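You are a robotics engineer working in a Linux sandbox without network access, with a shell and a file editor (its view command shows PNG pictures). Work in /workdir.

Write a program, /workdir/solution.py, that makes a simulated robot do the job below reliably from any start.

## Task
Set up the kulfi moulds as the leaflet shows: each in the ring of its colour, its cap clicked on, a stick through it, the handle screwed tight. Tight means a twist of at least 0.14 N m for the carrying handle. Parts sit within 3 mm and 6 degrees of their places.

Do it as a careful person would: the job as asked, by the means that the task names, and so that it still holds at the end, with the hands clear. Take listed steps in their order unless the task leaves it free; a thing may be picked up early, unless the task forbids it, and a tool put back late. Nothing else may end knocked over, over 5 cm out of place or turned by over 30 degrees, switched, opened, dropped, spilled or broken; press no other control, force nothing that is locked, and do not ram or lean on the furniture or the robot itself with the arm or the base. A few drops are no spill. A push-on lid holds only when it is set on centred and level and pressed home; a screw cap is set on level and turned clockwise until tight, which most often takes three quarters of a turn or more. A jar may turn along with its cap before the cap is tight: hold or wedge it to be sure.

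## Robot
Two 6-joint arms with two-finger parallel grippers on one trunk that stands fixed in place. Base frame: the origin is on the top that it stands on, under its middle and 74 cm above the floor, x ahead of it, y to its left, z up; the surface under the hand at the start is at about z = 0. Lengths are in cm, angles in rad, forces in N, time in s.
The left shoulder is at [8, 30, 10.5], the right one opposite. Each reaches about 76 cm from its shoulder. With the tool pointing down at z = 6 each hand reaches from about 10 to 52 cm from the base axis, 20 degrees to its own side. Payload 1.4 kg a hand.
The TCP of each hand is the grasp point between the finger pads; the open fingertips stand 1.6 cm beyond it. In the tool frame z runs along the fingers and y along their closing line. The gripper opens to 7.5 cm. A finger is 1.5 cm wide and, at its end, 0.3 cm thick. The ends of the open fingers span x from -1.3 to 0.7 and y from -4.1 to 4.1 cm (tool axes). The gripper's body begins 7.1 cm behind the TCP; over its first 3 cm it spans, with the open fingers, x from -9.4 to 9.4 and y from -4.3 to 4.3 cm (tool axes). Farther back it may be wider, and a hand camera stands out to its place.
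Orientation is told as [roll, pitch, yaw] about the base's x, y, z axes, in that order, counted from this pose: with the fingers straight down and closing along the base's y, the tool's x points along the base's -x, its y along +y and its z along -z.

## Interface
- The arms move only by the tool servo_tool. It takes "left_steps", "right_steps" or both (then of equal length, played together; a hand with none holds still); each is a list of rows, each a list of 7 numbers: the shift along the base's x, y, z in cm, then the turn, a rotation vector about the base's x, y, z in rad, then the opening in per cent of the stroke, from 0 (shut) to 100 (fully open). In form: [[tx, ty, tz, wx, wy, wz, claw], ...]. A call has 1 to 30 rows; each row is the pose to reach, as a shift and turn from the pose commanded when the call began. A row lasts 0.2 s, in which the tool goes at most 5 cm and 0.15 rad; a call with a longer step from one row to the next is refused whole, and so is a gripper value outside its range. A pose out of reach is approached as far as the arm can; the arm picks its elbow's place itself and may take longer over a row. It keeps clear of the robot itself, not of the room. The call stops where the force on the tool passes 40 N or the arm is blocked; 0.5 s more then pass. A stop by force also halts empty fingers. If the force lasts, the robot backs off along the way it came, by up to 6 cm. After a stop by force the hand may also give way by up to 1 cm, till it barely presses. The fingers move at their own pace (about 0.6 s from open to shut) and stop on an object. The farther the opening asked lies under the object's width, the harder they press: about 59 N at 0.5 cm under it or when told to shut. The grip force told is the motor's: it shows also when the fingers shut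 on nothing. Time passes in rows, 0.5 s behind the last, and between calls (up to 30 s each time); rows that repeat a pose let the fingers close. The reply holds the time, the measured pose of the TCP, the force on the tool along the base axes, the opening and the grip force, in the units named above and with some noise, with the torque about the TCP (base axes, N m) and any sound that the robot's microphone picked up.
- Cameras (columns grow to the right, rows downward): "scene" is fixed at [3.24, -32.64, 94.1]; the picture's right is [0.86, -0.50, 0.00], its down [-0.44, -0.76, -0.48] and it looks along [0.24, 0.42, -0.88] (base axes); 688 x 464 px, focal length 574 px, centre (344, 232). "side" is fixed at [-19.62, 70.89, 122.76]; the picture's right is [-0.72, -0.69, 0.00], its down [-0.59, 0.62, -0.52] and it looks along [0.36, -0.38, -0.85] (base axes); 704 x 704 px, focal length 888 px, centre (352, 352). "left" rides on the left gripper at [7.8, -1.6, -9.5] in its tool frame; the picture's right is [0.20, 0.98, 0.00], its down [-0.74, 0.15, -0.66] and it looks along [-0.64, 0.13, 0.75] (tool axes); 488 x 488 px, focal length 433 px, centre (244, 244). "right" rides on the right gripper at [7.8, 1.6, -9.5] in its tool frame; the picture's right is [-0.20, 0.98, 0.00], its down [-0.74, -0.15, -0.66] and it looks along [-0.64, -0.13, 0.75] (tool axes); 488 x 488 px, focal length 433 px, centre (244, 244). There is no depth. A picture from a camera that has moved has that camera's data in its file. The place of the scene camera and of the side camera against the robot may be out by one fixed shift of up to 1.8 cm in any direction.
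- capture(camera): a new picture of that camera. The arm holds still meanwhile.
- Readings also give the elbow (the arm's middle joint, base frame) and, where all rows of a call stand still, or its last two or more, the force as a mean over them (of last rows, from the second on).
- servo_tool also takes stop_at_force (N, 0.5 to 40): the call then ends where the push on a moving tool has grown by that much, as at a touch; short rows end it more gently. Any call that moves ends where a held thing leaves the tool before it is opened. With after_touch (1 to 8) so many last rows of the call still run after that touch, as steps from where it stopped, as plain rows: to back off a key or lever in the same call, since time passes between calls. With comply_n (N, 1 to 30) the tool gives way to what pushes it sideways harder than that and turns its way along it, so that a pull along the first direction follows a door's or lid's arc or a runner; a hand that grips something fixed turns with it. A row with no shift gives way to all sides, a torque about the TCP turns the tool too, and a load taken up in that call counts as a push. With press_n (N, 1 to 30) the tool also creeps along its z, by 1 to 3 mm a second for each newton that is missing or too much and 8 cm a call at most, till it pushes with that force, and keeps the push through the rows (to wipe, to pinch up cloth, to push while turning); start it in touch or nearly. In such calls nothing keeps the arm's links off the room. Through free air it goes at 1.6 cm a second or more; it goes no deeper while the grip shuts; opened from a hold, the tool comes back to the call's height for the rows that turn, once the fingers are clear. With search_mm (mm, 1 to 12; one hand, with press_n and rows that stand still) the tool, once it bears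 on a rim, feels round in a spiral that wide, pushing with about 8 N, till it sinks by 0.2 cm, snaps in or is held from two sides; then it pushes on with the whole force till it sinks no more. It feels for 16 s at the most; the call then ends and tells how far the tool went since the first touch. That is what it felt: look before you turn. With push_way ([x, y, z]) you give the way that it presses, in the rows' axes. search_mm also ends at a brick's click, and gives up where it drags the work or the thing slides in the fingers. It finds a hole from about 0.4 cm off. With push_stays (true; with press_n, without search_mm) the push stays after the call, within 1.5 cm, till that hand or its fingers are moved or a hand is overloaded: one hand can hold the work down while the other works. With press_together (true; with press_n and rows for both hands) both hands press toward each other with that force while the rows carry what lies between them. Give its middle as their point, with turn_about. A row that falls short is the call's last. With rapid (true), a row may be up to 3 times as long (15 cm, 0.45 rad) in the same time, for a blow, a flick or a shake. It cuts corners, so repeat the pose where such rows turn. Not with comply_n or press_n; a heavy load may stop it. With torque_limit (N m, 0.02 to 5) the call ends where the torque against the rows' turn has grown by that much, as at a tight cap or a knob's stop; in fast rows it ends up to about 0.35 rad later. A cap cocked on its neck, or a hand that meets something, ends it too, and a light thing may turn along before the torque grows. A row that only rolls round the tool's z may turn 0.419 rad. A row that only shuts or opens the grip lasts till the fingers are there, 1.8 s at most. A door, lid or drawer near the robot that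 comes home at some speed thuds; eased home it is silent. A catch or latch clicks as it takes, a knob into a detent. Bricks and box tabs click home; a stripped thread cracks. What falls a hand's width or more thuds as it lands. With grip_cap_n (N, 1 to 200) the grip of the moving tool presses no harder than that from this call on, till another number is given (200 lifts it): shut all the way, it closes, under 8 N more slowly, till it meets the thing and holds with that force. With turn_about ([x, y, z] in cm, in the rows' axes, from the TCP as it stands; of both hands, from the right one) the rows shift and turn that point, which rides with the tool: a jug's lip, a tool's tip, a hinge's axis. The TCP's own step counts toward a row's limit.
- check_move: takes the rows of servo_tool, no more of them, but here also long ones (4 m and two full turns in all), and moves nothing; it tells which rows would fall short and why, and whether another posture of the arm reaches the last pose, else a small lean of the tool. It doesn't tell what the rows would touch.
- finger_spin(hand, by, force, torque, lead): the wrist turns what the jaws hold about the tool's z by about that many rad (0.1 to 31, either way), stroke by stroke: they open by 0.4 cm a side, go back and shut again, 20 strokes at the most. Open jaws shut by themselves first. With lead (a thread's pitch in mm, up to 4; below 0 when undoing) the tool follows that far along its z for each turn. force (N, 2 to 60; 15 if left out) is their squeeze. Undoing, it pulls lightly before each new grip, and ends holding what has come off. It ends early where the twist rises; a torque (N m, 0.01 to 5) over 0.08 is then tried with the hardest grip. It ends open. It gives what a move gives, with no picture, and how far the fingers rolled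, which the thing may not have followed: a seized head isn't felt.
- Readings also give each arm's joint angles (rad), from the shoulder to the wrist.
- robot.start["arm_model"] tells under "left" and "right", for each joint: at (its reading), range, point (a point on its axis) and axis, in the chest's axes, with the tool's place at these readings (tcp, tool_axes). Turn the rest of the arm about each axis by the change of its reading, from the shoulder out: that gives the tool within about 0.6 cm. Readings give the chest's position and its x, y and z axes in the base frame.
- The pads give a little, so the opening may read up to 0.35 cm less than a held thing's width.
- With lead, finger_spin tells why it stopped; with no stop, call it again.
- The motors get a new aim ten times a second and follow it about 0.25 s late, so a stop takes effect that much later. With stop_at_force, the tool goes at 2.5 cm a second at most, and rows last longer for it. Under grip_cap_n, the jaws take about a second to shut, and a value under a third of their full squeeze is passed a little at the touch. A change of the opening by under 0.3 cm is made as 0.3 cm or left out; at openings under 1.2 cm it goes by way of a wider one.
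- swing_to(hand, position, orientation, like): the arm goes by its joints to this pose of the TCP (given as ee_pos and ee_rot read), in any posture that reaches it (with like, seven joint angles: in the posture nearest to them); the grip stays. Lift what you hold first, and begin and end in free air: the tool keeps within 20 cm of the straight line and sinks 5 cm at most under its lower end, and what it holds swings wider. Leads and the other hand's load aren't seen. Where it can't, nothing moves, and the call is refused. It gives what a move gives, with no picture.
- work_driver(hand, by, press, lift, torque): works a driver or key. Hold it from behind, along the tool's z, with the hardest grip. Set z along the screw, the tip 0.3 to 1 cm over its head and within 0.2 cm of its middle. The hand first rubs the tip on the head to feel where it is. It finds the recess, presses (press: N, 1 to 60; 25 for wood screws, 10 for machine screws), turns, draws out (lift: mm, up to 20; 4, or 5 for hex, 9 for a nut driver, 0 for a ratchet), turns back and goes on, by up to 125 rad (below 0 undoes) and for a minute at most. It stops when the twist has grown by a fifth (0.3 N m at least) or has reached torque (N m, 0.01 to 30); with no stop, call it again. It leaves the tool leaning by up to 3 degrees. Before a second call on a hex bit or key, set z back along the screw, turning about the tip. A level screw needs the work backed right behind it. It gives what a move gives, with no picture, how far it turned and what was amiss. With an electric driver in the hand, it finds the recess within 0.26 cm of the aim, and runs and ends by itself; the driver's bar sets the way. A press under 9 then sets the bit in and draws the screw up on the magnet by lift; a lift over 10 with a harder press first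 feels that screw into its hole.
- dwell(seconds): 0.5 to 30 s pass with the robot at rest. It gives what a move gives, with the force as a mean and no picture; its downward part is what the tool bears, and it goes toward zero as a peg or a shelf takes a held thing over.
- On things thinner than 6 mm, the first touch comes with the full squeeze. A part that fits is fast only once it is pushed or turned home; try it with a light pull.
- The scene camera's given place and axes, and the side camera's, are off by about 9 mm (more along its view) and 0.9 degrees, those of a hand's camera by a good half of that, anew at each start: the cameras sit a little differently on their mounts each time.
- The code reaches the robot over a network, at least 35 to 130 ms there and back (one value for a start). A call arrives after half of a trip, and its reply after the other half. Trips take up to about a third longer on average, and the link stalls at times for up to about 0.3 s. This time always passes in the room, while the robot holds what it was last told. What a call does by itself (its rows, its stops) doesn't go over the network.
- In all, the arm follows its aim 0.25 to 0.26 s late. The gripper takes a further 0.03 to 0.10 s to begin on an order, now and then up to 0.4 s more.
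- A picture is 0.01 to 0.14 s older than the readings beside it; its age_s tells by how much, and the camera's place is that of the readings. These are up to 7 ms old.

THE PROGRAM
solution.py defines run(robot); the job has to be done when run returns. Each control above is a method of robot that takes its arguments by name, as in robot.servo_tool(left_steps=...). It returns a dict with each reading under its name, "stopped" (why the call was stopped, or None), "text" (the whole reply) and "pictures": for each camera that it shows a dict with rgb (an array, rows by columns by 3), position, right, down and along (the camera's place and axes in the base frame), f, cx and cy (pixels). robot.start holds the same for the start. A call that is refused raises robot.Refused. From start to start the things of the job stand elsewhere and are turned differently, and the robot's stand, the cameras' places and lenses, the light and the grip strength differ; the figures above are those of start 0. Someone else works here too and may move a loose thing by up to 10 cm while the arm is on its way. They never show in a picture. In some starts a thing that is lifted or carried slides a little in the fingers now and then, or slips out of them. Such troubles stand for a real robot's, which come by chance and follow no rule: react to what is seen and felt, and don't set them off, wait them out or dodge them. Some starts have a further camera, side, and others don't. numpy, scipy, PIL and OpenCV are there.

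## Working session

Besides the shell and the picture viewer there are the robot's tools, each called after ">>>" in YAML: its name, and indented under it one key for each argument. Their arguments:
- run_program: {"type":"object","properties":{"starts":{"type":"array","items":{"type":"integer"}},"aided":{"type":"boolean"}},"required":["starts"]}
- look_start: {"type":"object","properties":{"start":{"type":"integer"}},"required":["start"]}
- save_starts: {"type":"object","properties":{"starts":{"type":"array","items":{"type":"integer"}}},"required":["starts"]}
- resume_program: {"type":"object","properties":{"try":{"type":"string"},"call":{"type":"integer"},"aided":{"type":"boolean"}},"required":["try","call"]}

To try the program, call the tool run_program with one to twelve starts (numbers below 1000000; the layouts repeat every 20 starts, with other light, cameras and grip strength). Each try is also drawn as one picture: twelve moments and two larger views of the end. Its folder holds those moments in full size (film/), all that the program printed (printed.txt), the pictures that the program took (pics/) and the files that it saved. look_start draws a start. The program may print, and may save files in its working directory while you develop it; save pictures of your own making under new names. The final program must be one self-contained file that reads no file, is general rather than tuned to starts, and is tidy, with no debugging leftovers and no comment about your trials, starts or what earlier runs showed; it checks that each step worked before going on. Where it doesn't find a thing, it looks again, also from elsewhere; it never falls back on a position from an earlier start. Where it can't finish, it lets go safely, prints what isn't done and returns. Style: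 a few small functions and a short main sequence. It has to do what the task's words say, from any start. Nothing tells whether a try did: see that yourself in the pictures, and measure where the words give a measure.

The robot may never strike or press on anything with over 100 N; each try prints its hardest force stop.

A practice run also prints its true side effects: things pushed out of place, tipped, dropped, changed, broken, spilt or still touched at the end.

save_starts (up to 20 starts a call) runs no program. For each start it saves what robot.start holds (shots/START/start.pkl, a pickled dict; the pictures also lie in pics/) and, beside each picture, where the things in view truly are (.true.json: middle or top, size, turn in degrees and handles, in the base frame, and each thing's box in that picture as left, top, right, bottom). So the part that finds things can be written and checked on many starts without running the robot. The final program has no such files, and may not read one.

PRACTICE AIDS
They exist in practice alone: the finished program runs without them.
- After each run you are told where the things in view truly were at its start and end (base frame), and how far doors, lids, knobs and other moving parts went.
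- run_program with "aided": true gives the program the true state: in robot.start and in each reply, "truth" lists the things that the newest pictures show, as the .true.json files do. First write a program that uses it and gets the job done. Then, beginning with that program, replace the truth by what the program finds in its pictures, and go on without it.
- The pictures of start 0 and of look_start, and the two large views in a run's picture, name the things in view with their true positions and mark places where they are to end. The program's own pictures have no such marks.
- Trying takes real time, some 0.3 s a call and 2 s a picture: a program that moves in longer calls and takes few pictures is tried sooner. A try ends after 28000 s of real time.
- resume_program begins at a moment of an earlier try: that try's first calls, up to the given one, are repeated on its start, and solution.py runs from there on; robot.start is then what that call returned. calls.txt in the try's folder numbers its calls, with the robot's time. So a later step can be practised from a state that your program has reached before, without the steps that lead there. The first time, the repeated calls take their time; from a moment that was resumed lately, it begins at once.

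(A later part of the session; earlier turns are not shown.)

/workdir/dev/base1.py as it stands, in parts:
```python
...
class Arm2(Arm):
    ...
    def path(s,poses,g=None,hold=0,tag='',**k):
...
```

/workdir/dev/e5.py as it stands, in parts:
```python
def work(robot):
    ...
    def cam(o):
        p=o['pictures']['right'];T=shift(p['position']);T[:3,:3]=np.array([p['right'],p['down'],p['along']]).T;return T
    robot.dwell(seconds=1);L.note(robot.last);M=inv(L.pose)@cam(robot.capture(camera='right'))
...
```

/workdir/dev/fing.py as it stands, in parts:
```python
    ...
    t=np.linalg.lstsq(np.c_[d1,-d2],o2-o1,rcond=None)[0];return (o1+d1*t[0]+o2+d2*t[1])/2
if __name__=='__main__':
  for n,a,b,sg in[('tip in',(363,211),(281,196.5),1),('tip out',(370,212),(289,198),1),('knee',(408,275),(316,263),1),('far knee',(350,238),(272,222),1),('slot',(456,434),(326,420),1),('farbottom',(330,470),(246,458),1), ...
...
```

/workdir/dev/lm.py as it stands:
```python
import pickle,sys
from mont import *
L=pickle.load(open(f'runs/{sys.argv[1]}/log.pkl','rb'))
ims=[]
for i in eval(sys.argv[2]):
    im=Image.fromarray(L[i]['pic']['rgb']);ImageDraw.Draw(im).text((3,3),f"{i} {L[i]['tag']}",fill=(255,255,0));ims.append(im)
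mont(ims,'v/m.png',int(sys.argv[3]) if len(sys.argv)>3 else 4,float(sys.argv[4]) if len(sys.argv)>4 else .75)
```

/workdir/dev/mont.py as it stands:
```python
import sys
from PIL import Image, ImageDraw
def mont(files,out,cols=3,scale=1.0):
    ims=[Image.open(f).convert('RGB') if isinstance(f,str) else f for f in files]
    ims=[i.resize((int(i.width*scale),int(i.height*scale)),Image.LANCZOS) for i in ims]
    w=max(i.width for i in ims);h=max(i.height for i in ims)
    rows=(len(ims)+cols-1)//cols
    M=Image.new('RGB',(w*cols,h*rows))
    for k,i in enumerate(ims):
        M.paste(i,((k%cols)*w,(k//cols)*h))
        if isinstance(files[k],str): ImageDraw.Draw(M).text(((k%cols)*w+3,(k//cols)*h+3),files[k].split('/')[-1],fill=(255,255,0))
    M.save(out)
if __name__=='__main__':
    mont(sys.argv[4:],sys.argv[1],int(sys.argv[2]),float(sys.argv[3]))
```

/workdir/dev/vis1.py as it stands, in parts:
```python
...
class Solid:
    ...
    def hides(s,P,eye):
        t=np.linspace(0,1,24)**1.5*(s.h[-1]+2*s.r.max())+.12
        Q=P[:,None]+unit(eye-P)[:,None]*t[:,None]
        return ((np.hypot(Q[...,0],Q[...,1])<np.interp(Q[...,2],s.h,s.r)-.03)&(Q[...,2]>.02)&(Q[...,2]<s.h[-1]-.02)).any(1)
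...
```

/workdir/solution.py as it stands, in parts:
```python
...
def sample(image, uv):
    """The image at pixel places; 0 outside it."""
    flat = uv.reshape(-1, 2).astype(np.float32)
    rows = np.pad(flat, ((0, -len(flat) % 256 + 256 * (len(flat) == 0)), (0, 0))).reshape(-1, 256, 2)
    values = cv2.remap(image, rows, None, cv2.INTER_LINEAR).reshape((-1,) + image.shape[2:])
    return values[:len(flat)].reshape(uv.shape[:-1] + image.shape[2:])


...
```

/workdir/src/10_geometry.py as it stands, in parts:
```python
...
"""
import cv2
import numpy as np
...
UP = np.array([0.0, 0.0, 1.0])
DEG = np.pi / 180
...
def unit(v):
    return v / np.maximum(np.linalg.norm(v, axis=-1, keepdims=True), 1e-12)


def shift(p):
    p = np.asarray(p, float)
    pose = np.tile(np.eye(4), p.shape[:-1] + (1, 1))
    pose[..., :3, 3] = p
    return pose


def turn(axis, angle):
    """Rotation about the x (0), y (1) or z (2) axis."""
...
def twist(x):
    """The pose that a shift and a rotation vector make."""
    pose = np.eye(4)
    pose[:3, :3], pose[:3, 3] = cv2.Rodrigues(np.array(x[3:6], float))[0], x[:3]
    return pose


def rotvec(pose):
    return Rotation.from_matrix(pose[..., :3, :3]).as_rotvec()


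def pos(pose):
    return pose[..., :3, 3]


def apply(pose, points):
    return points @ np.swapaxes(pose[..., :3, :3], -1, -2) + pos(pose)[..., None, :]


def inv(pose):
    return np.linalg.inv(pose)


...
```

View /workdir/start0/pics/000_scene.png

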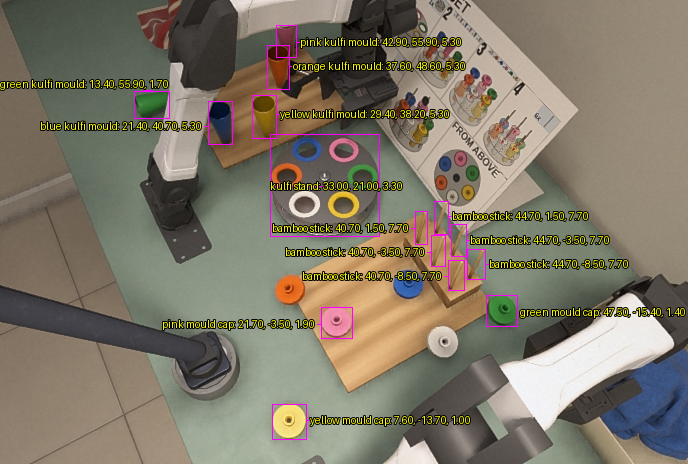

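View /workdir/start0/pics/000_side.png

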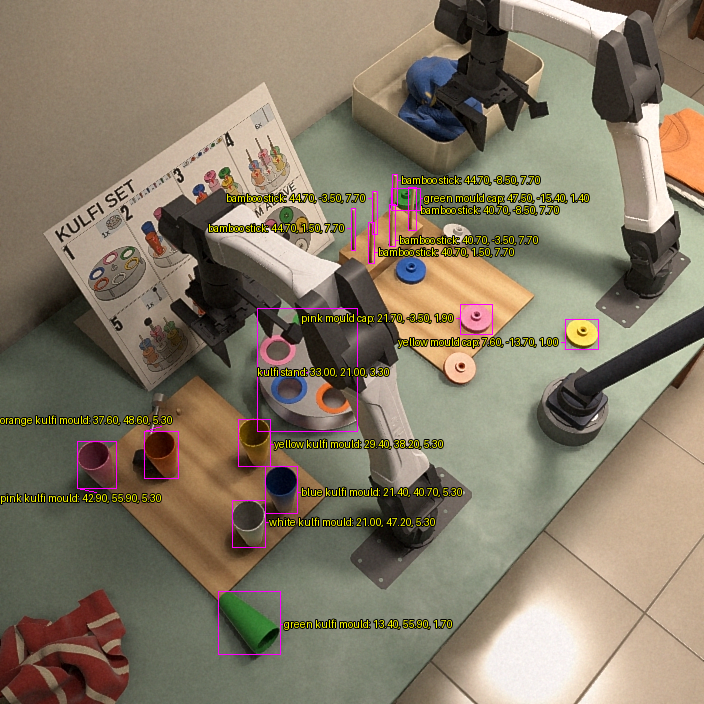

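```bash
cd /workdir && python3 dev/lm.py 014_start0 "list(range(2,14))" 4 0.8 && python3 -c "
import pickle
for s in (0,1,3,5,7,9,12,14):
    L=pickle.load(open(f'runs/014_start{s}/log.pkl','rb'));print(s,len(L),''.join(l['cam'][0]+l['tag'][:2]+' ' for l in L))
"
```

```text
0 27 s s lsu lsu lst lst lsu lsu lst lst lsu lsu lsu lsu lsu lsu rst rsu rst rst rsu rst rst rsu rst rsu s 
1 27 s s lst lst lst lsu lsu lsu lst lsu lst lsu lsu lst rsu rst rsu rsu rst rsu rst rsu rsu rsu rsu rsu s 
3 26 s s lsu lsu lst lsu lst lst lst lst lsu lsu lsu lst lsu lsu rst rst rst rsu rsu rst rst rst rsu s 
5 26 s s lsu lsu lst lst lst lsu lsu lst lsu lsu lsu lst lst rst rsu rst rsu rsu rst rst rst rst rsu s 
7 26 s s lsu lst lsu lst lsu lsu lsu lsu lst lst lst lsu lsu lsu rst rst rst rsu rsu rst rst rst rsu s 
9 26 s s lsu lsu lst lst lsu lsu lsu lsu lsu lst lsu lsu lsu lsu rsu rsu rst rst rst rst rst rst rsu s 
12 26 s s lsu lsu lsu lsu lst lst lsu lst lst lsu lsu lsu lst lst rst rst rst rsu rsu rst rst rst rsu s 
14 25 s s lsu lsu lst lst lst lsu lst lsu lsu lsu lst lst rst rsu rsu rst rsu rst rst rst rst rsu s 
```

View /workdir/v/m.png

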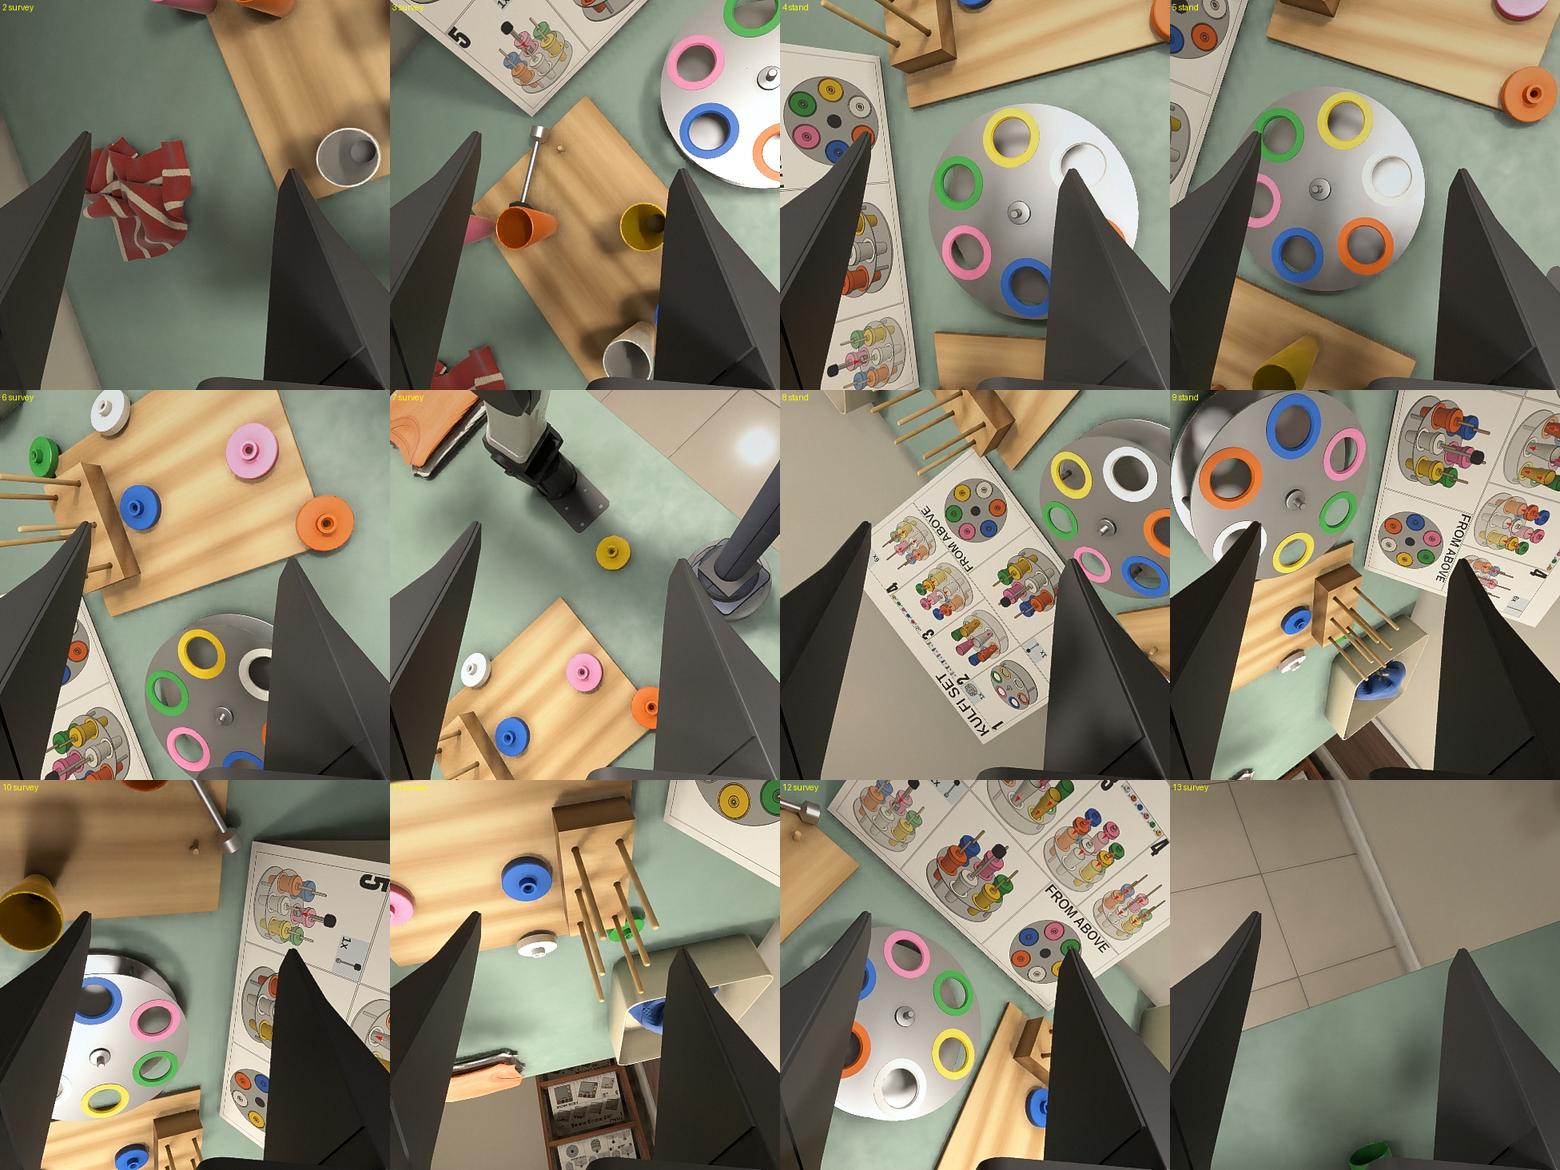

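```bash
cd /workdir && cat > src/40_vision.py <<'EOF'


# ---------------------------------------------------------------- pictures

def camera_pose(picture):
    pose = shift(picture["position"])
    pose[:3, :3] = Rotation.from_matrix(np.array([picture["right"], picture["down"], picture["along"]]).T).as_matrix()
    return pose


def sample(image, uv):
    """The image at pixel places; 0 outside it."""
    flat = uv.reshape(-1, 2).astype(np.float32)
    rows = np.pad(flat, ((0, 256 - len(flat) % 256), (0, 0))).reshape(-1, 256, 2)
    values = cv2.remap(image, rows, None, cv2.INTER_LINEAR).reshape((-1,) + image.shape[2:])
    return values[:len(flat)].reshape(uv.shape[:-1] + image.shape[2:])


class View:
    """A picture, the pose of its camera, and the part of it that nothing known hides."""

    def __init__(self, picture, pose):
        self.rgb, self.pose, self.f = np.asarray(picture["rgb"]), pose, picture["f"]
        self.centre = np.array([picture["cx"], picture["cy"]]) - 0.5
        self.image = cv2.GaussianBlur(16 * np.sqrt(self.rgb.astype(np.float32) + 4), (0, 0), 0.9)
        self.free = np.pad(np.ones(np.array(self.rgb.shape[:2]) - 4, np.float32), 2)

    def pixels(self, points):
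        local = (points - pos(self.pose)) @ self.pose[:3, :3]
        return self.centre + self.f * local[..., :2] / np.maximum(local[..., 2:], 0.3)

    def without(self, solids, margin=3):
        """This view with convex solids, each given by points, blanked out."""
        view = copy.copy(self)
        view.free = self.free.copy()
        for points in solids:
            points = points[(points - pos(self.pose)) @ self.pose[:3, 2] > 1]
            if len(points) > 2:
                hull = cv2.convexHull(self.pixels(points).round().astype(np.int32))
                cv2.fillConvexPoly(view.free, hull, 0)
                cv2.polylines(view.free, [hull], True, 0, 2 * margin)
        return view

    def edges(self, points, tangents, reach, slip=0):
        """For points of an outline: how far off the best edge lies (px), its strength, whether it is in sight, and the way searched."""
        uv = self.pixels(points)
        along = unit(self.pixels(points + 0.01 * tangents) - uv)
        across = along[:, ::-1] * [1, -1]
        steps = np.arange(-reach - 1.5, reach + 1.6, 0.5)
        lines = (uv + slip)[:, None] + across[:, None] * steps[:, None]
        profile = sum(sample(self.image, lines + k * along[:, None]) for k in (-1.5, 0, 1.5)) / 3
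        clear = sample(self.free, lines) > 0.9
        slope = np.linalg.norm(profile[:, 4:] - profile[:, :-4], axis=2)
        before, here, after, steps = slope[:, :-2], slope[:, 1:-1], slope[:, 2:], steps[3:-3]
        strength = (here >= before) * (here > after) * (clear[:, 6:] & clear[:, :-6]) * here**2 / (here**2 + 36)
        best = np.arange(len(uv)), (strength * here**0.25 * np.exp(-0.7 * (steps / reach)**2)).argmax(1)
        fine = 0.25 * (before - after)[best] / np.minimum((before + after - 2 * here)[best], -1e-3)
        seen = clear[:, clear.shape[1] // 2]
        return steps[best[1]] + np.clip(fine, -0.5, 0.5), strength[best] * seen, seen, across


def circle(radius, height, n=0):
    """Points and tangents of a circle about the z axis."""
    angles = np.linspace(0, 2 * np.pi, n or 14 + int(10 * radius), endpoint=False)
    c, s = np.cos(angles), np.sin(angles)
    return np.stack([np.c_[radius * c, radius * s, height + 0 * c], np.c_[-s, c, 0 * c]])


def segment(a, b, n=0):
    """Points and tangents of a straight edge."""
    a, b = np.asarray(a, float), np.asarray(b, float)
    n = n or 2 + int(np.linalg.norm(b - a) / 0.4)
    return np.stack([a + np.linspace(0, 1, n + 2)[1:-1, None] * (b - a), np.tile(unit(b - a), (n, 1))])


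class Turned:
    """A thing made of cones (radius, height, radius, height) along its z axis, with further circles (radius, height) on it."""

    def __init__(self, cones, circles=()):
        self.cones = np.array(cones, float)
        self.circles = np.concatenate([circle(r, h) for r, h in circles], 1) if circles else np.zeros((2, 0, 3))
        self.length = self.cones[:, 3].max()
        self.parts = [np.vstack([circle(a, low, 12)[0], circle(b, high, 12)[0]]) for a, low, b, high in self.cones]

    def outline(self, eye):
        lines = [self.circles]
        for a, low, b, high in self.cones:
            cosine = (a + (b - a) * (eye[2] - low) / (high - low)) / np.hypot(*eye[:2])
            if abs(cosine) < 1 and high - low > 0.5:
                for angle in np.arctan2(eye[1], eye[0]) + np.array([-1, 1]) * np.arccos(cosine):
                    lines.append(segment([a, 0, low], [b, 0, high]) @ turn(2, -angle)[:3, :3])
        lines = np.concatenate(lines, 1)
        steps = np.linspace(0.05, 1, 20)**2 * (self.length + 3) + 0.12
        x, y, z = np.moveaxis(lines[0][:, None] + unit(eye - lines[0])[:, None] * steps[:, None], -1, 0)
        hidden = [(z > low + 0.01) & (z < high - 0.01) & (np.hypot(x, y) < np.interp(z, [low, high], [a, b]) - 0.02) for a, low, b, high in self.cones]
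        return lines[:, ~np.any(hidden, (0, 2))]


class Edged:
    """A thing with a fixed outline."""

    def __init__(self, lines):
        self.lines = np.concatenate(lines, 1)

    def outline(self, eye):
        return self.lines


class Fit:
    """The pose of a shape that best matches the edges in some views.

    slack: how far it may lie from the guess, along and about the base's axes. slip: how far a view may be off (px).
    support: the share of its outline in sight that has an edge. seen: how many points of the outline are in sight.
    """

    def __init__(self, shape, guess, views, slack, reaches=(8, 6, 4, 3, 2, 2), slip=0.01):
        prior = np.r_[slack, np.full(2 * len(views), slip)]**-2.0
        x = np.zeros(len(prior))
        for reach in reaches:
            self.pose = shift(pos(guess)) @ twist(x) @ shift(-pos(guess)) @ guess
            slopes, offsets, strengths, seen = map(np.concatenate, zip(*[self.measure(shape, views, k, reach, x) for k in range(len(views))]))
            step, scale = np.zeros(len(x)), reach
            for _ in range(5):
                weights = strengths / (1 + ((offsets - slopes @ step) / scale)**2)**2 / (0.25 * reach)**2
                information = slopes.T @ (slopes * weights[:, None]) + np.diag(prior)
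                step = np.linalg.solve(information, slopes.T @ (weights * offsets) - prior * x)
                scale = max(0.75 * scale, 0.45 * reach)
            x += step
        self.pose = shift(pos(guess)) @ twist(x) @ shift(-pos(guess)) @ guess
        self.spread = np.linalg.inv(information)[:6, :6]
        self.seen = seen.sum()
        self.support = (strengths * np.exp(-0.5 * (offsets - slopes @ step)**2)).sum() / max(self.seen, 1)

    def measure(self, shape, views, k, reach, x):
        view = views[k]
        points, tangents = shape.outline(pos(inv(self.pose) @ view.pose)) @ self.pose[:3, :3].T
        offsets, strengths, seen, across = view.edges(points + pos(self.pose), tangents, reach, x[6 + 2 * k:8 + 2 * k])
        moved = view.pixels(points + pos(self.pose) + 1e-3 * np.eye(4, 3)[:, None])
        pull = ((moved[:3] - moved[3]) * across).sum(-1).T / 1e-3
        slopes = np.zeros((len(points), len(x)))
        slopes[:, :3], slopes[:, 3:6], slopes[:, 6 + 2 * k:8 + 2 * k] = pull, np.cross(points, pull), across
        return slopes, offsets, strengths, seen
EOF
sed -i 's/^import cv2$/import copy\n\nimport cv2/' src/10_geometry.py
cat > dev/lib.py <<'EOF'
import glob,pickle,sys,time,json
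sys.path.insert(0,'/workdir/dev')
for f in sorted(glob.glob('/workdir/src/[1-8]*.py')): exec(compile(open(f).read(),f,'exec'),globals())
from PIL import Image
from mont import mont
np.set_printoptions(precision=2,suppress=True,linewidth=170)
STARTS=(0,1,3,5,7,9,12,14)
def log(r): return pickle.load(open(f'/workdir/runs/{r}/log.pkl','rb'))
def calls(r): return pickle.load(open(f'/workdir/runs/{r}/calls.pkl','rb'))
def start(s): return pickle.load(open(f'/workdir/shots/{s}/start.pkl','rb'))
def readpose(rd,side):
    p=shift(rd[side+'_ee_pos']);p[:3,:3]=Rotation.from_euler('xyz',rd[side+'_ee_rot']).as_matrix();return p@turn(1,np.pi)
def draw(v,items,k=2,crop=None,mask=False,size=None):
    im=v.rgb.copy()
    if mask: im[v.free<.5]=im[v.free<.5]//2+np.array([0,0,60],np.uint8)
    im=cv2.resize(im,None,fx=k,fy=k,interpolation=cv2.INTER_CUBIC);U=[]
    for it in items:
        shape,pose=it[:2];col=it[2] if len(it)>2 else (255,0,0)
        u=(v.pixels(apply(pose,shape.outline(pos(inv(pose)@v.pose))[0]))+.5)*k-.5;U.append(u)
        for p in u:
            if abs(p).max()<5000: cv2.circle(im,tuple(np.round(p).astype(int).tolist()),1 if k>1.5 else 0,col,-1)
    im=Image.fromarray(im)
    if crop is not None:
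        u=U[0];c=(u.max(0)+u.min(0))/2;r=np.ptp(u,axis=0).max()/2*crop;im=im.crop((c[0]-r,c[1]-r,c[0]+r,c[1]+r))
    if size: im=im.resize((size,size),Image.LANCZOS)
    return im
def label(im,t):
    from PIL import ImageDraw
    ImageDraw.Draw(im).text((3,3),t,fill=(255,255,0));return im
def alltruth(s):
    T={}
    for l in log(f'014_start{s}'):
        for t in l['truth'] or []: T[t['name']+(str(t['centre']) if 'stick' in t['name'] else '')]=t
    return T
EOF
python3 -c "
exec(open('dev/lib.py').read())
for k,t in alltruth(0).items(): print(t)
" | head -22; python3 dev/lm.py 003_start0 "[6,9,12]" 3 1.0
```

```text
{'name': 'kulfi stand', 'centre': [33.0, 21.0, 3.3], 'size': [20.0, 20.0, 6.6], 'yaw': -90.0, 'tilt': 0, 'foot_top_z': [0.0, 6.6]}
{'name': 'yellow kulfi mould', 'centre': [29.4, 38.2, 5.3], 'size': [4.4, 4.3, 8.8], 'yaw': -112.0, 'tilt': 0, 'foot_top_z': [0.9, 9.7]}
{'name': 'bamboo stick', 'centre': [40.7, 1.5, 7.7], 'size': [0.6, 0.6, 13.5], 'yaw': 90.0, 'tilt': 0, 'foot_top_z': [0.9, 14.4]}
{'name': 'green kulfi mould', 'centre': [13.4, 55.9, 1.7], 'size': [4.4, 4.3, 8.8], 'yaw': -94.0, 'tilt': 83, 'foot_top_z': [-1.7, 5.1]}
{'name': 'bamboo stick', 'centre': [40.7, -3.5, 7.7], 'size': [0.6, 0.6, 13.5], 'yaw': 90.0, 'tilt': 0, 'foot_top_z': [0.9, 14.4]}
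{'name': 'pink kulfi mould', 'centre': [42.9, 55.9, 5.3], 'size': [4.4, 4.3, 8.8], 'yaw': -45.0, 'tilt': 0, 'foot_top_z': [0.9, 9.7]}
{'name': 'bamboo stick', 'centre': [40.7, -8.5, 7.7], 'size': [0.6, 0.6, 13.5], 'yaw': 90.0, 'tilt': 0, 'foot_top_z': [0.9, 14.4]}
{'name': 'blue kulfi mould', 'centre': [21.4, 40.7, 5.3], 'size': [4.4, 4.3, 8.8], 'yaw': 90.0, 'tilt': 0, 'foot_top_z': [0.9, 9.7]}
{'name': 'bamboo stick', 'centre': [44.7, 1.5, 7.7], 'size': [0.6, 0.6, 13.5], 'yaw': 90.0, 'tilt': 0, 'foot_top_z': [0.9, 14.4]}
{'name': 'orange kulfi mould', 'centre': [37.6, 48.6, 5.3], 'size': [4.4, 4.3, 8.8], 'yaw': 76.0, 'tilt': 0, 'foot_top_z': [0.9, 9.7]}
{'name': 'bamboo stick', 'centre': [44.7, -3.5, 7.7], 'size': [0.6, 0.6, 13.5], 'yaw': 90.0, 'tilt': 0, 'foot_top_z': [0.9, 14.4]}
{'name': 'white kulfi mould', 'centre': [21.0, 47.2, 5.3], 'size': [4.4, 4.3, 8.8], 'yaw': -135.0, 'tilt': 0, 'foot_top_z': [0.9, 9.7]}
{'name': 'bamboo stick', 'centre': [44.7, -8.5, 7.7], 'size': [0.6, 0.6, 13.5], 'yaw': 90.0, 'tilt': 0, 'foot_top_z': [0.9, 14.4]}
{'name': 'yellow mould cap', 'centre': [7.6, -13.7, 1.0], 'size': [5.1, 5.0, 1.9], 'yaw': 6.0, 'tilt': 0, 'foot_top_z': [0.0, 1.9]}
{'name': 'green mould cap', 'centre': [47.5, -15.4, 1.4], 'size': [5.1, 5.0, 1.9], 'yaw': -58.0, 'tilt': 11, 'foot_top_z': [-0.1, 2.9]}
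{'name': 'pink mould cap', 'centre': [21.7, -3.5, 1.9], 'size': [5.1, 5.0, 1.9], 'yaw': 90.0, 'tilt': 0, 'foot_top_z': [0.9, 2.8]}
```

View /workdir/v/m.png

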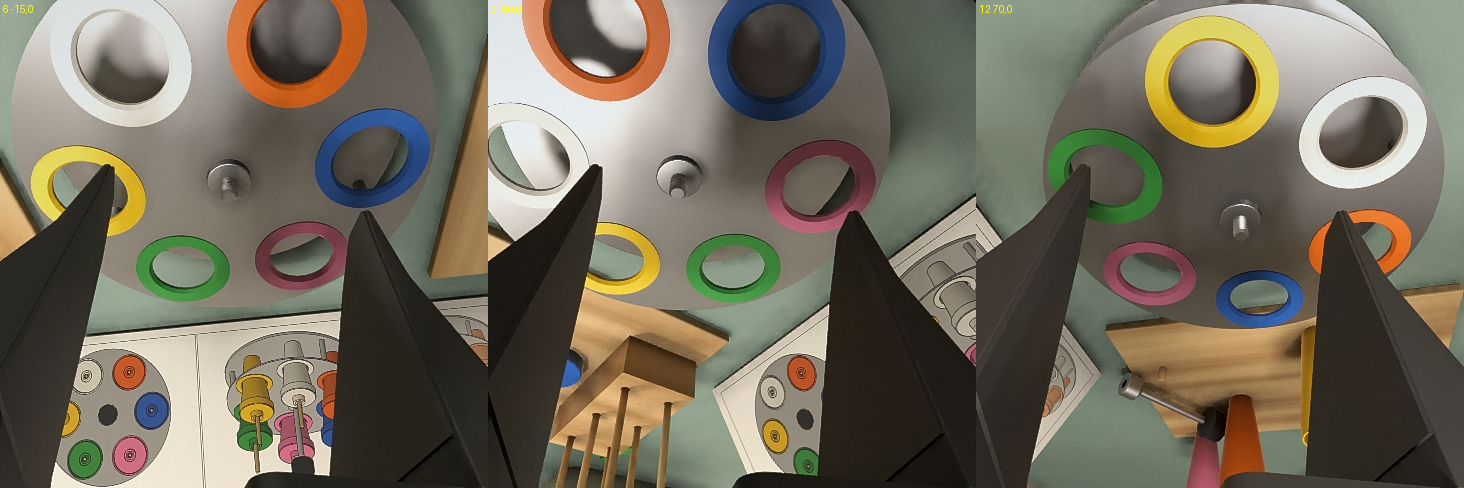

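```bash
cd /workdir && cat > src/45_eyes.py <<'EOF'


# ---------------------------------------------------------------- hand cameras

# One finger, in the tool frame; y counts outward from its pad.
FINGER_EDGES = np.array([[[0.685, 0.08, 1.62], [0.685, 0.29, 1.62]], [[0.685, 0.29, 1.62], [0.685, 0.805, -1.43]],
                         [[0.685, 0.805, -1.43], [0.685, 2.75, -5]], [[-4.86, 0.08, -4], [-0.7, 0.08, 1.87]],
                         [[-0.7, 0.08, 1.87], [0.685, 0.08, 1.62]]])
FINGER_SECTIONS = np.array([[[x, y, z] for x, z in ends for y in (0, thick)] for ends, thick in [
    ([(0.7, 1.62), (-0.7, 1.87)], 0.3), ([(0.7, -1.43), (-3.05, -1.43)], 0.82), ([(0.7, -6), (-6.3, -6)], 3.6)]])


def finger_solids(width):
    return [(FINGER_SECTIONS[i:i + 2].reshape(-1, 3) + [0, width / 2, 0]) * [1, side, 1] for i in (0, 1) for side in (1, -1)]


def camera_mount(picture, rough, width):
    """Where the camera sits in the tool frame, from the dark outline of the open fingers in its picture."""
    view = View(picture, rough)
    lines = [segment(*((edge + [0, width / 2, 0]) * [1, side, 1])[::side]) for side in (1, -1) for edge in FINGER_EDGES]
    points, tangents = np.concatenate(lines, 1)
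    across = unit(view.pixels(points + 0.01 * tangents) - view.pixels(points))[:, ::-1] * [4, -4]
    light = cv2.GaussianBlur(np.log(view.rgb.max(2) + np.float32(12)), (0, 0), 1.5)
    shifts = grid(np.arange(-1.8, 1.9, 0.15), np.arange(-1.8, 1.9, 0.15), np.arange(-1.8, 1.9, 0.3))
    uv = view.pixels(points + shifts[:, None])
    contrast = np.tanh(2 * (sample(light, uv + across) - sample(light, uv - across))) * ((uv > 5) & (uv < len(light) - 6)).all(-1)
    fingers = Edged([np.stack([points - pos(rough), tangents])])
    fit = Fit(fingers, shift(pos(rough) + shifts[abs(contrast.mean(1)).argmax()]), [view], [0.5] * 3 + [0.5 * DEG] * 3, (6, 4, 3, 2, 2, 2))
    return shift(pos(rough)) @ inv(fit.pose) @ rough, fit
EOF
python3 - <<'EOF'
import re
s=open('/workdir/src/10_geometry.py').read()
s=s.replace('''def shift(p):''','''def grid(*axes):
    return np.stack(np.meshgrid(*axes, indexing="ij"), -1).reshape(-1, len(axes))


def shift(p):''',1)
open('/workdir/src/10_geometry.py','w').write(s)
EOF
cat > dev/f3.py <<'EOF'
exec(open('dev/lib.py').read())
out=[];R=[]
for s in range(20):
    if s==10: continue
    st=start(s)
    for side in('left','right'):
        pic=st['pictures'][side];rough=inv(readpose(st,side))@camera_pose(pic);t=time.time()
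        m,fit=camera_mount(pic,rough,st[side+'_grip_width'])
        R.append(np.r_[pos(m)-pos(rough),rotvec(m@inv(rough))/DEG,fit.support,fit.seen,np.sqrt(np.diag(fit.spread))[:3]])
        if s in(0,1,2,3):
            v=View(pic,m).without(finger_solids(7.51));lines=[segment(*((e+[0,3.755,0])*[1,sd,1])) for sd in(1,-1) for e in FINGER_EDGES]
            out.append(draw(v,[(Edged(lines),np.eye(4))],1,mask=True))
R=np.array(R);print(R[:8]);print(R.mean(0),R.std(0),np.sort(R[:,6])[:6],time.time()-t)
mont(out,'v/m.png',4,.8)
EOF
python3 dev/f3.py
```

```text
[[ 0.06  0.03  0.22  0.28 -0.07 -0.76  0.78 81.    0.02  0.05  0.03]
 [ 0.89 -0.03 -0.15 -0.5   0.88  0.39  0.75 84.    0.03  0.05  0.03]
 [-0.01 -0.19 -0.02  0.5   0.54 -0.09  0.72 81.    0.03  0.06  0.03]
 [-0.37  0.79  0.22 -0.22  0.04  0.26  0.74 80.    0.03  0.06  0.03]
 [-0.91 -0.39  0.46  0.09  0.74 -0.38  0.77 78.    0.02  0.06  0.03]
 [ 0.11 -0.54  0.83 -0.13  0.65 -0.18  0.83 78.    0.02  0.05  0.03]
 [ 0.46  0.58  0.01  0.16  0.59 -0.99  0.77 83.    0.03  0.05  0.03]
 [-0.82 -0.34  0.6   0.07  0.64 -0.01  0.78 77.    0.02  0.06  0.03]]
[ 0.03 -0.    0.01 -0.07  0.41 -0.02  0.76 81.29  0.03  0.05  0.03] [0.5  0.35 0.49 0.45 0.35 0.42 0.03 2.75 0.   0.   0.  ] [0.7  0.72 0.72 0.72 0.72 0.73] 0.04665017127990723
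```

View /workdir/v/m.png

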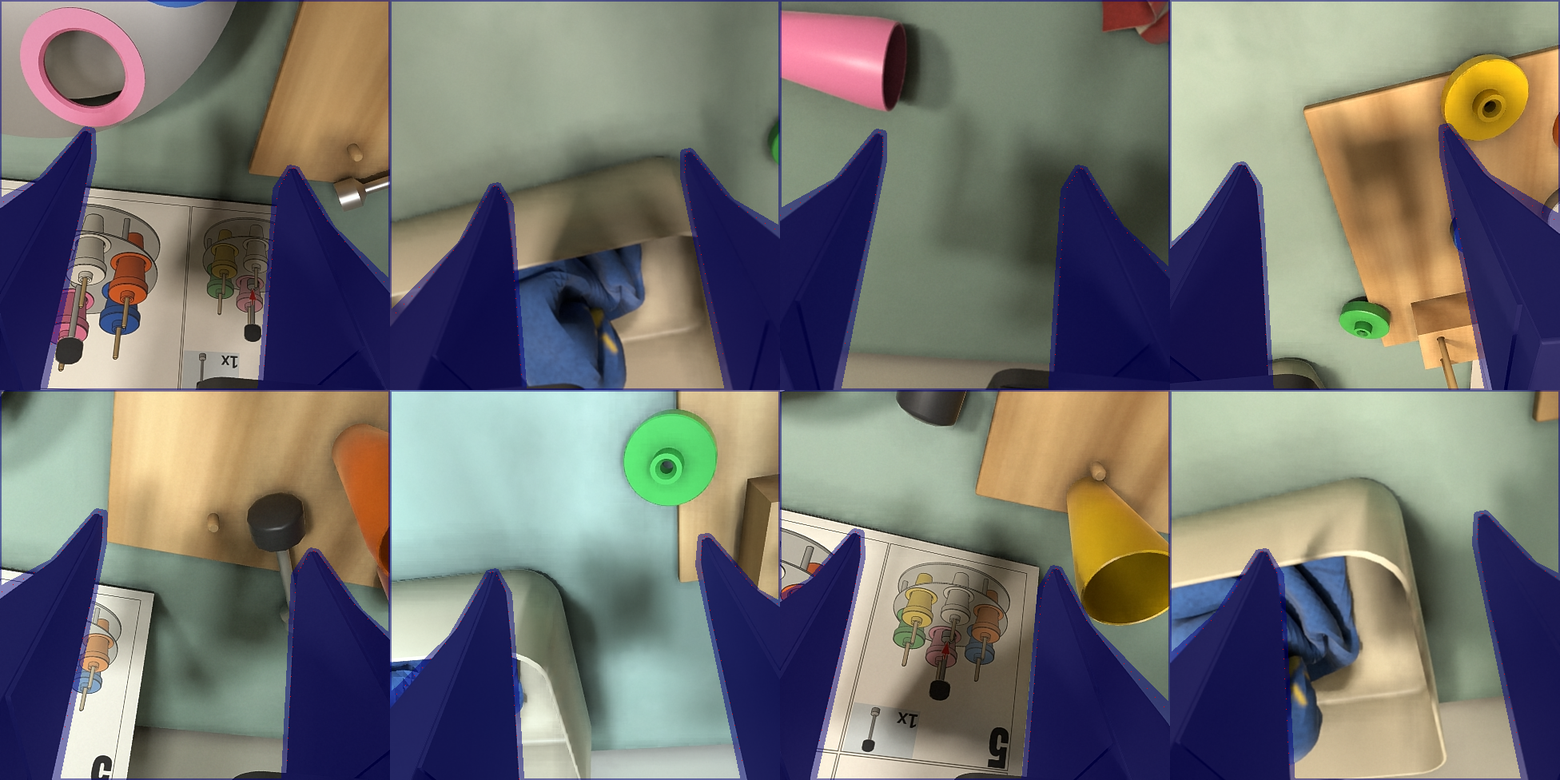

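```bash
cd /workdir && python3 - <<'EOF'
s=open('/workdir/src/45_eyes.py').read()
s=s.replace('''def finger_solids(width):
    return [(FINGER_SECTIONS[i:i + 2].reshape(-1, 3) + [0, width / 2, 0]) * [1, side, 1] for i in (0, 1) for side in (1, -1)]''','''def hand_solids(width):
    fingers = [(FINGER_SECTIONS[i:i + 2].reshape(-1, 3) + [0, width / 2, 0]) * [1, side, 1] for i in (0, 1) for side in (1, -1)]
    return fingers + [grid([-5, 0.9], [-4.5, 4.5], [-7])]''')
open('/workdir/src/45_eyes.py','w').write(s)
EOF
cat > dev/c2.py <<'EOF'
exec(open('dev/lib.py').read())
def rough(rgb):
    hsv=cv2.cvtColor(cv2.GaussianBlur(rgb,(0,0),1),cv2.COLOR_RGB2HSV).astype(int);H,S,V=hsv[...,0],hsv[...,1],hsv[...,2]
    M=[((H>155)&(S>45)),((H>100)&(H<120)&(S>110)),((H>4)&(H<15)&(S>160)),H<0,((H>19)&(H<33)&(S>130)),((H>50)&(H<75)&(S>110))]
    return [(m&(V>50)).astype(np.float32) for m in M]
RINGS=pos(turn(2,np.arange(6)*60*DEG)@shift([7,0,0]))
def stand_shape(ro=2.756,ri=None,plate=None):
    L=[circle(ro,5,30)+[[c],[[0,0,0]]] for c in RINGS]
    if plate: L.append(circle(*plate,80))
    return Edged(L)
def find(v,guess,span=7):
    M=[cv2.GaussianBlur(m*v.free,(0,0),2.5 if v.f<480 else 1) for m in rough(v.rgb)]
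    pts=[circle(2.35,5,10)[0]+c for c in RINGS];out=[circle(3.6,5,5)[0]+c for c in RINGS]
    rng=np.random.default_rng(0)
    def score(x):
        T=shift(x[:,:3])@guess@turn(2,x[:,3])
        return sum(sample(M[k],v.pixels(apply(T,pts[k]))).mean(1)-.7*sample(M[k],v.pixels(apply(T,out[k]))).mean(1) for k in(0,1,2,4,5))
    x=grid(np.arange(-span,span,.5),np.arange(-span,span,.5),[-2,0,2],[-.08,0,.08]);x=x[score(x).argsort()[-20:]]
    for sd in(.5,.3,.15):
        x=np.vstack([x,np.repeat(x,15,0)+rng.normal(size=(300,4))*[sd,sd,2*sd,sd/7]]);sc=score(x);x=x[sc.argsort()[-20:]]
    x=x[-1];return shift(x[:3])@guess@turn(2,x[3]),sc.max()
if __name__=='__main__':
  D={};out=[]
  for s in STARTS:
    st=calls(f'014_start{s}')[0][2];L=log(f'014_start{s}');t=alltruth(s)['kulfi stand'];S=shift([*t['centre'][:2],0])@turn(2,(t['yaw']+120)*DEG)
    st=start(s);D[s]=dict(S=S,obs=[])
    for side in('left','right'):
        pic=st['pictures'][side];given=inv(readpose(st,side))@camera_pose(pic);m,fit=camera_mount(pic,given,7.51);D[s][side]=(given,m,fit.spread)
    for i,l in enumerate(L):
        side=l['cam']
        if side in('left','right'):
            given,m,_=D[s][side];tool=camera_pose(l['pic'])@inv(given);v=View(l['pic'],tool@m).without([apply(tool,p) for p in hand_solids(7.51)])
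        else: v=View(l['pic'],camera_pose(l['pic']));tool=None
        if sample(v.free,v.pixels(apply(S,RINGS+5*UP))).sum()<2: continue
        g,sc=find(v,S)
        if sc<1.5: continue
        f=Fit(stand_shape(),g,[v],[1,1,2,.07,.07,.07],(5,4,3,3,2,2,2))
        D[s]['obs'].append(dict(i=i,side=side,tool=tool,cam=v.pose,pose=f.pose,spread=f.spread,support=f.support,seen=f.seen,sc=sc))
        if s==5: out.append(label(draw(v,[(stand_shape(),f.pose)],1,mask=True),f'{i} {sc:.1f} {f.support:.2f} {f.seen}'))
    print(s,' '.join(f"{o['side'][0]}{o['support']:.2f}" for o in D[s]['obs']))
  pickle.dump(D,open('/tmp/c2.pkl','wb'));mont(out[2:14],'v/m.png',4,.7)
EOF
time python3 dev/c2.py
```

```text
0 s0.96 s0.65 l0.92 l0.82 l0.84 l0.91 l0.93 l0.90 l0.85 l0.86 r0.93 r0.64 r0.92 r0.94 r0.94 r0.93 r0.93 r0.89 s0.96
1 s0.51 l0.90 l0.93 l0.88 l0.93 l0.93 l0.90 l0.96 l0.92 l0.83 l0.94 r0.95 r0.94 r0.91 r0.95 r0.92 r0.94 r0.94
3 s0.96 s0.97 l0.84 l0.88 l0.90 l0.77 l0.81 l0.84 l0.85 l0.95 r0.92 r0.94 r0.93 r0.93 r0.90 r0.94 r0.94 r0.89 s0.96
5 s0.97 l0.86 l0.91 l0.94 l0.79 l0.89 l0.92 r0.93 r0.94 r0.94 r0.94 r0.93 r0.92 r0.95 r0.86 s0.97
7 s0.94 l0.92 l0.95 l0.95 l0.93 l0.91 l0.94 r0.93 r0.94 r0.89 r0.88 r0.91 r0.93 r0.91 r0.90
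9 s0.96 s0.90 l0.95 l0.80 l0.86 l0.94 l0.88 l0.85 l0.80 r0.94 r0.95 r0.95 r0.95 r0.94 r0.96 r0.97 s0.96
12 s0.85 s0.96 l0.80 l0.92 l0.87 l0.86 l0.75 l0.79 r0.97 r0.92 r0.95 r0.97 r0.97 r0.94 r0.91 r0.95 s0.85
14 s0.90 l0.90 l0.94 l0.95 l0.80 l0.84 l0.93 r0.94 r0.96 r0.94 r0.96 r0.95 r0.96 s0.92
real	0m6.898s
user	0m6.913s
sys	0m0.256s
```

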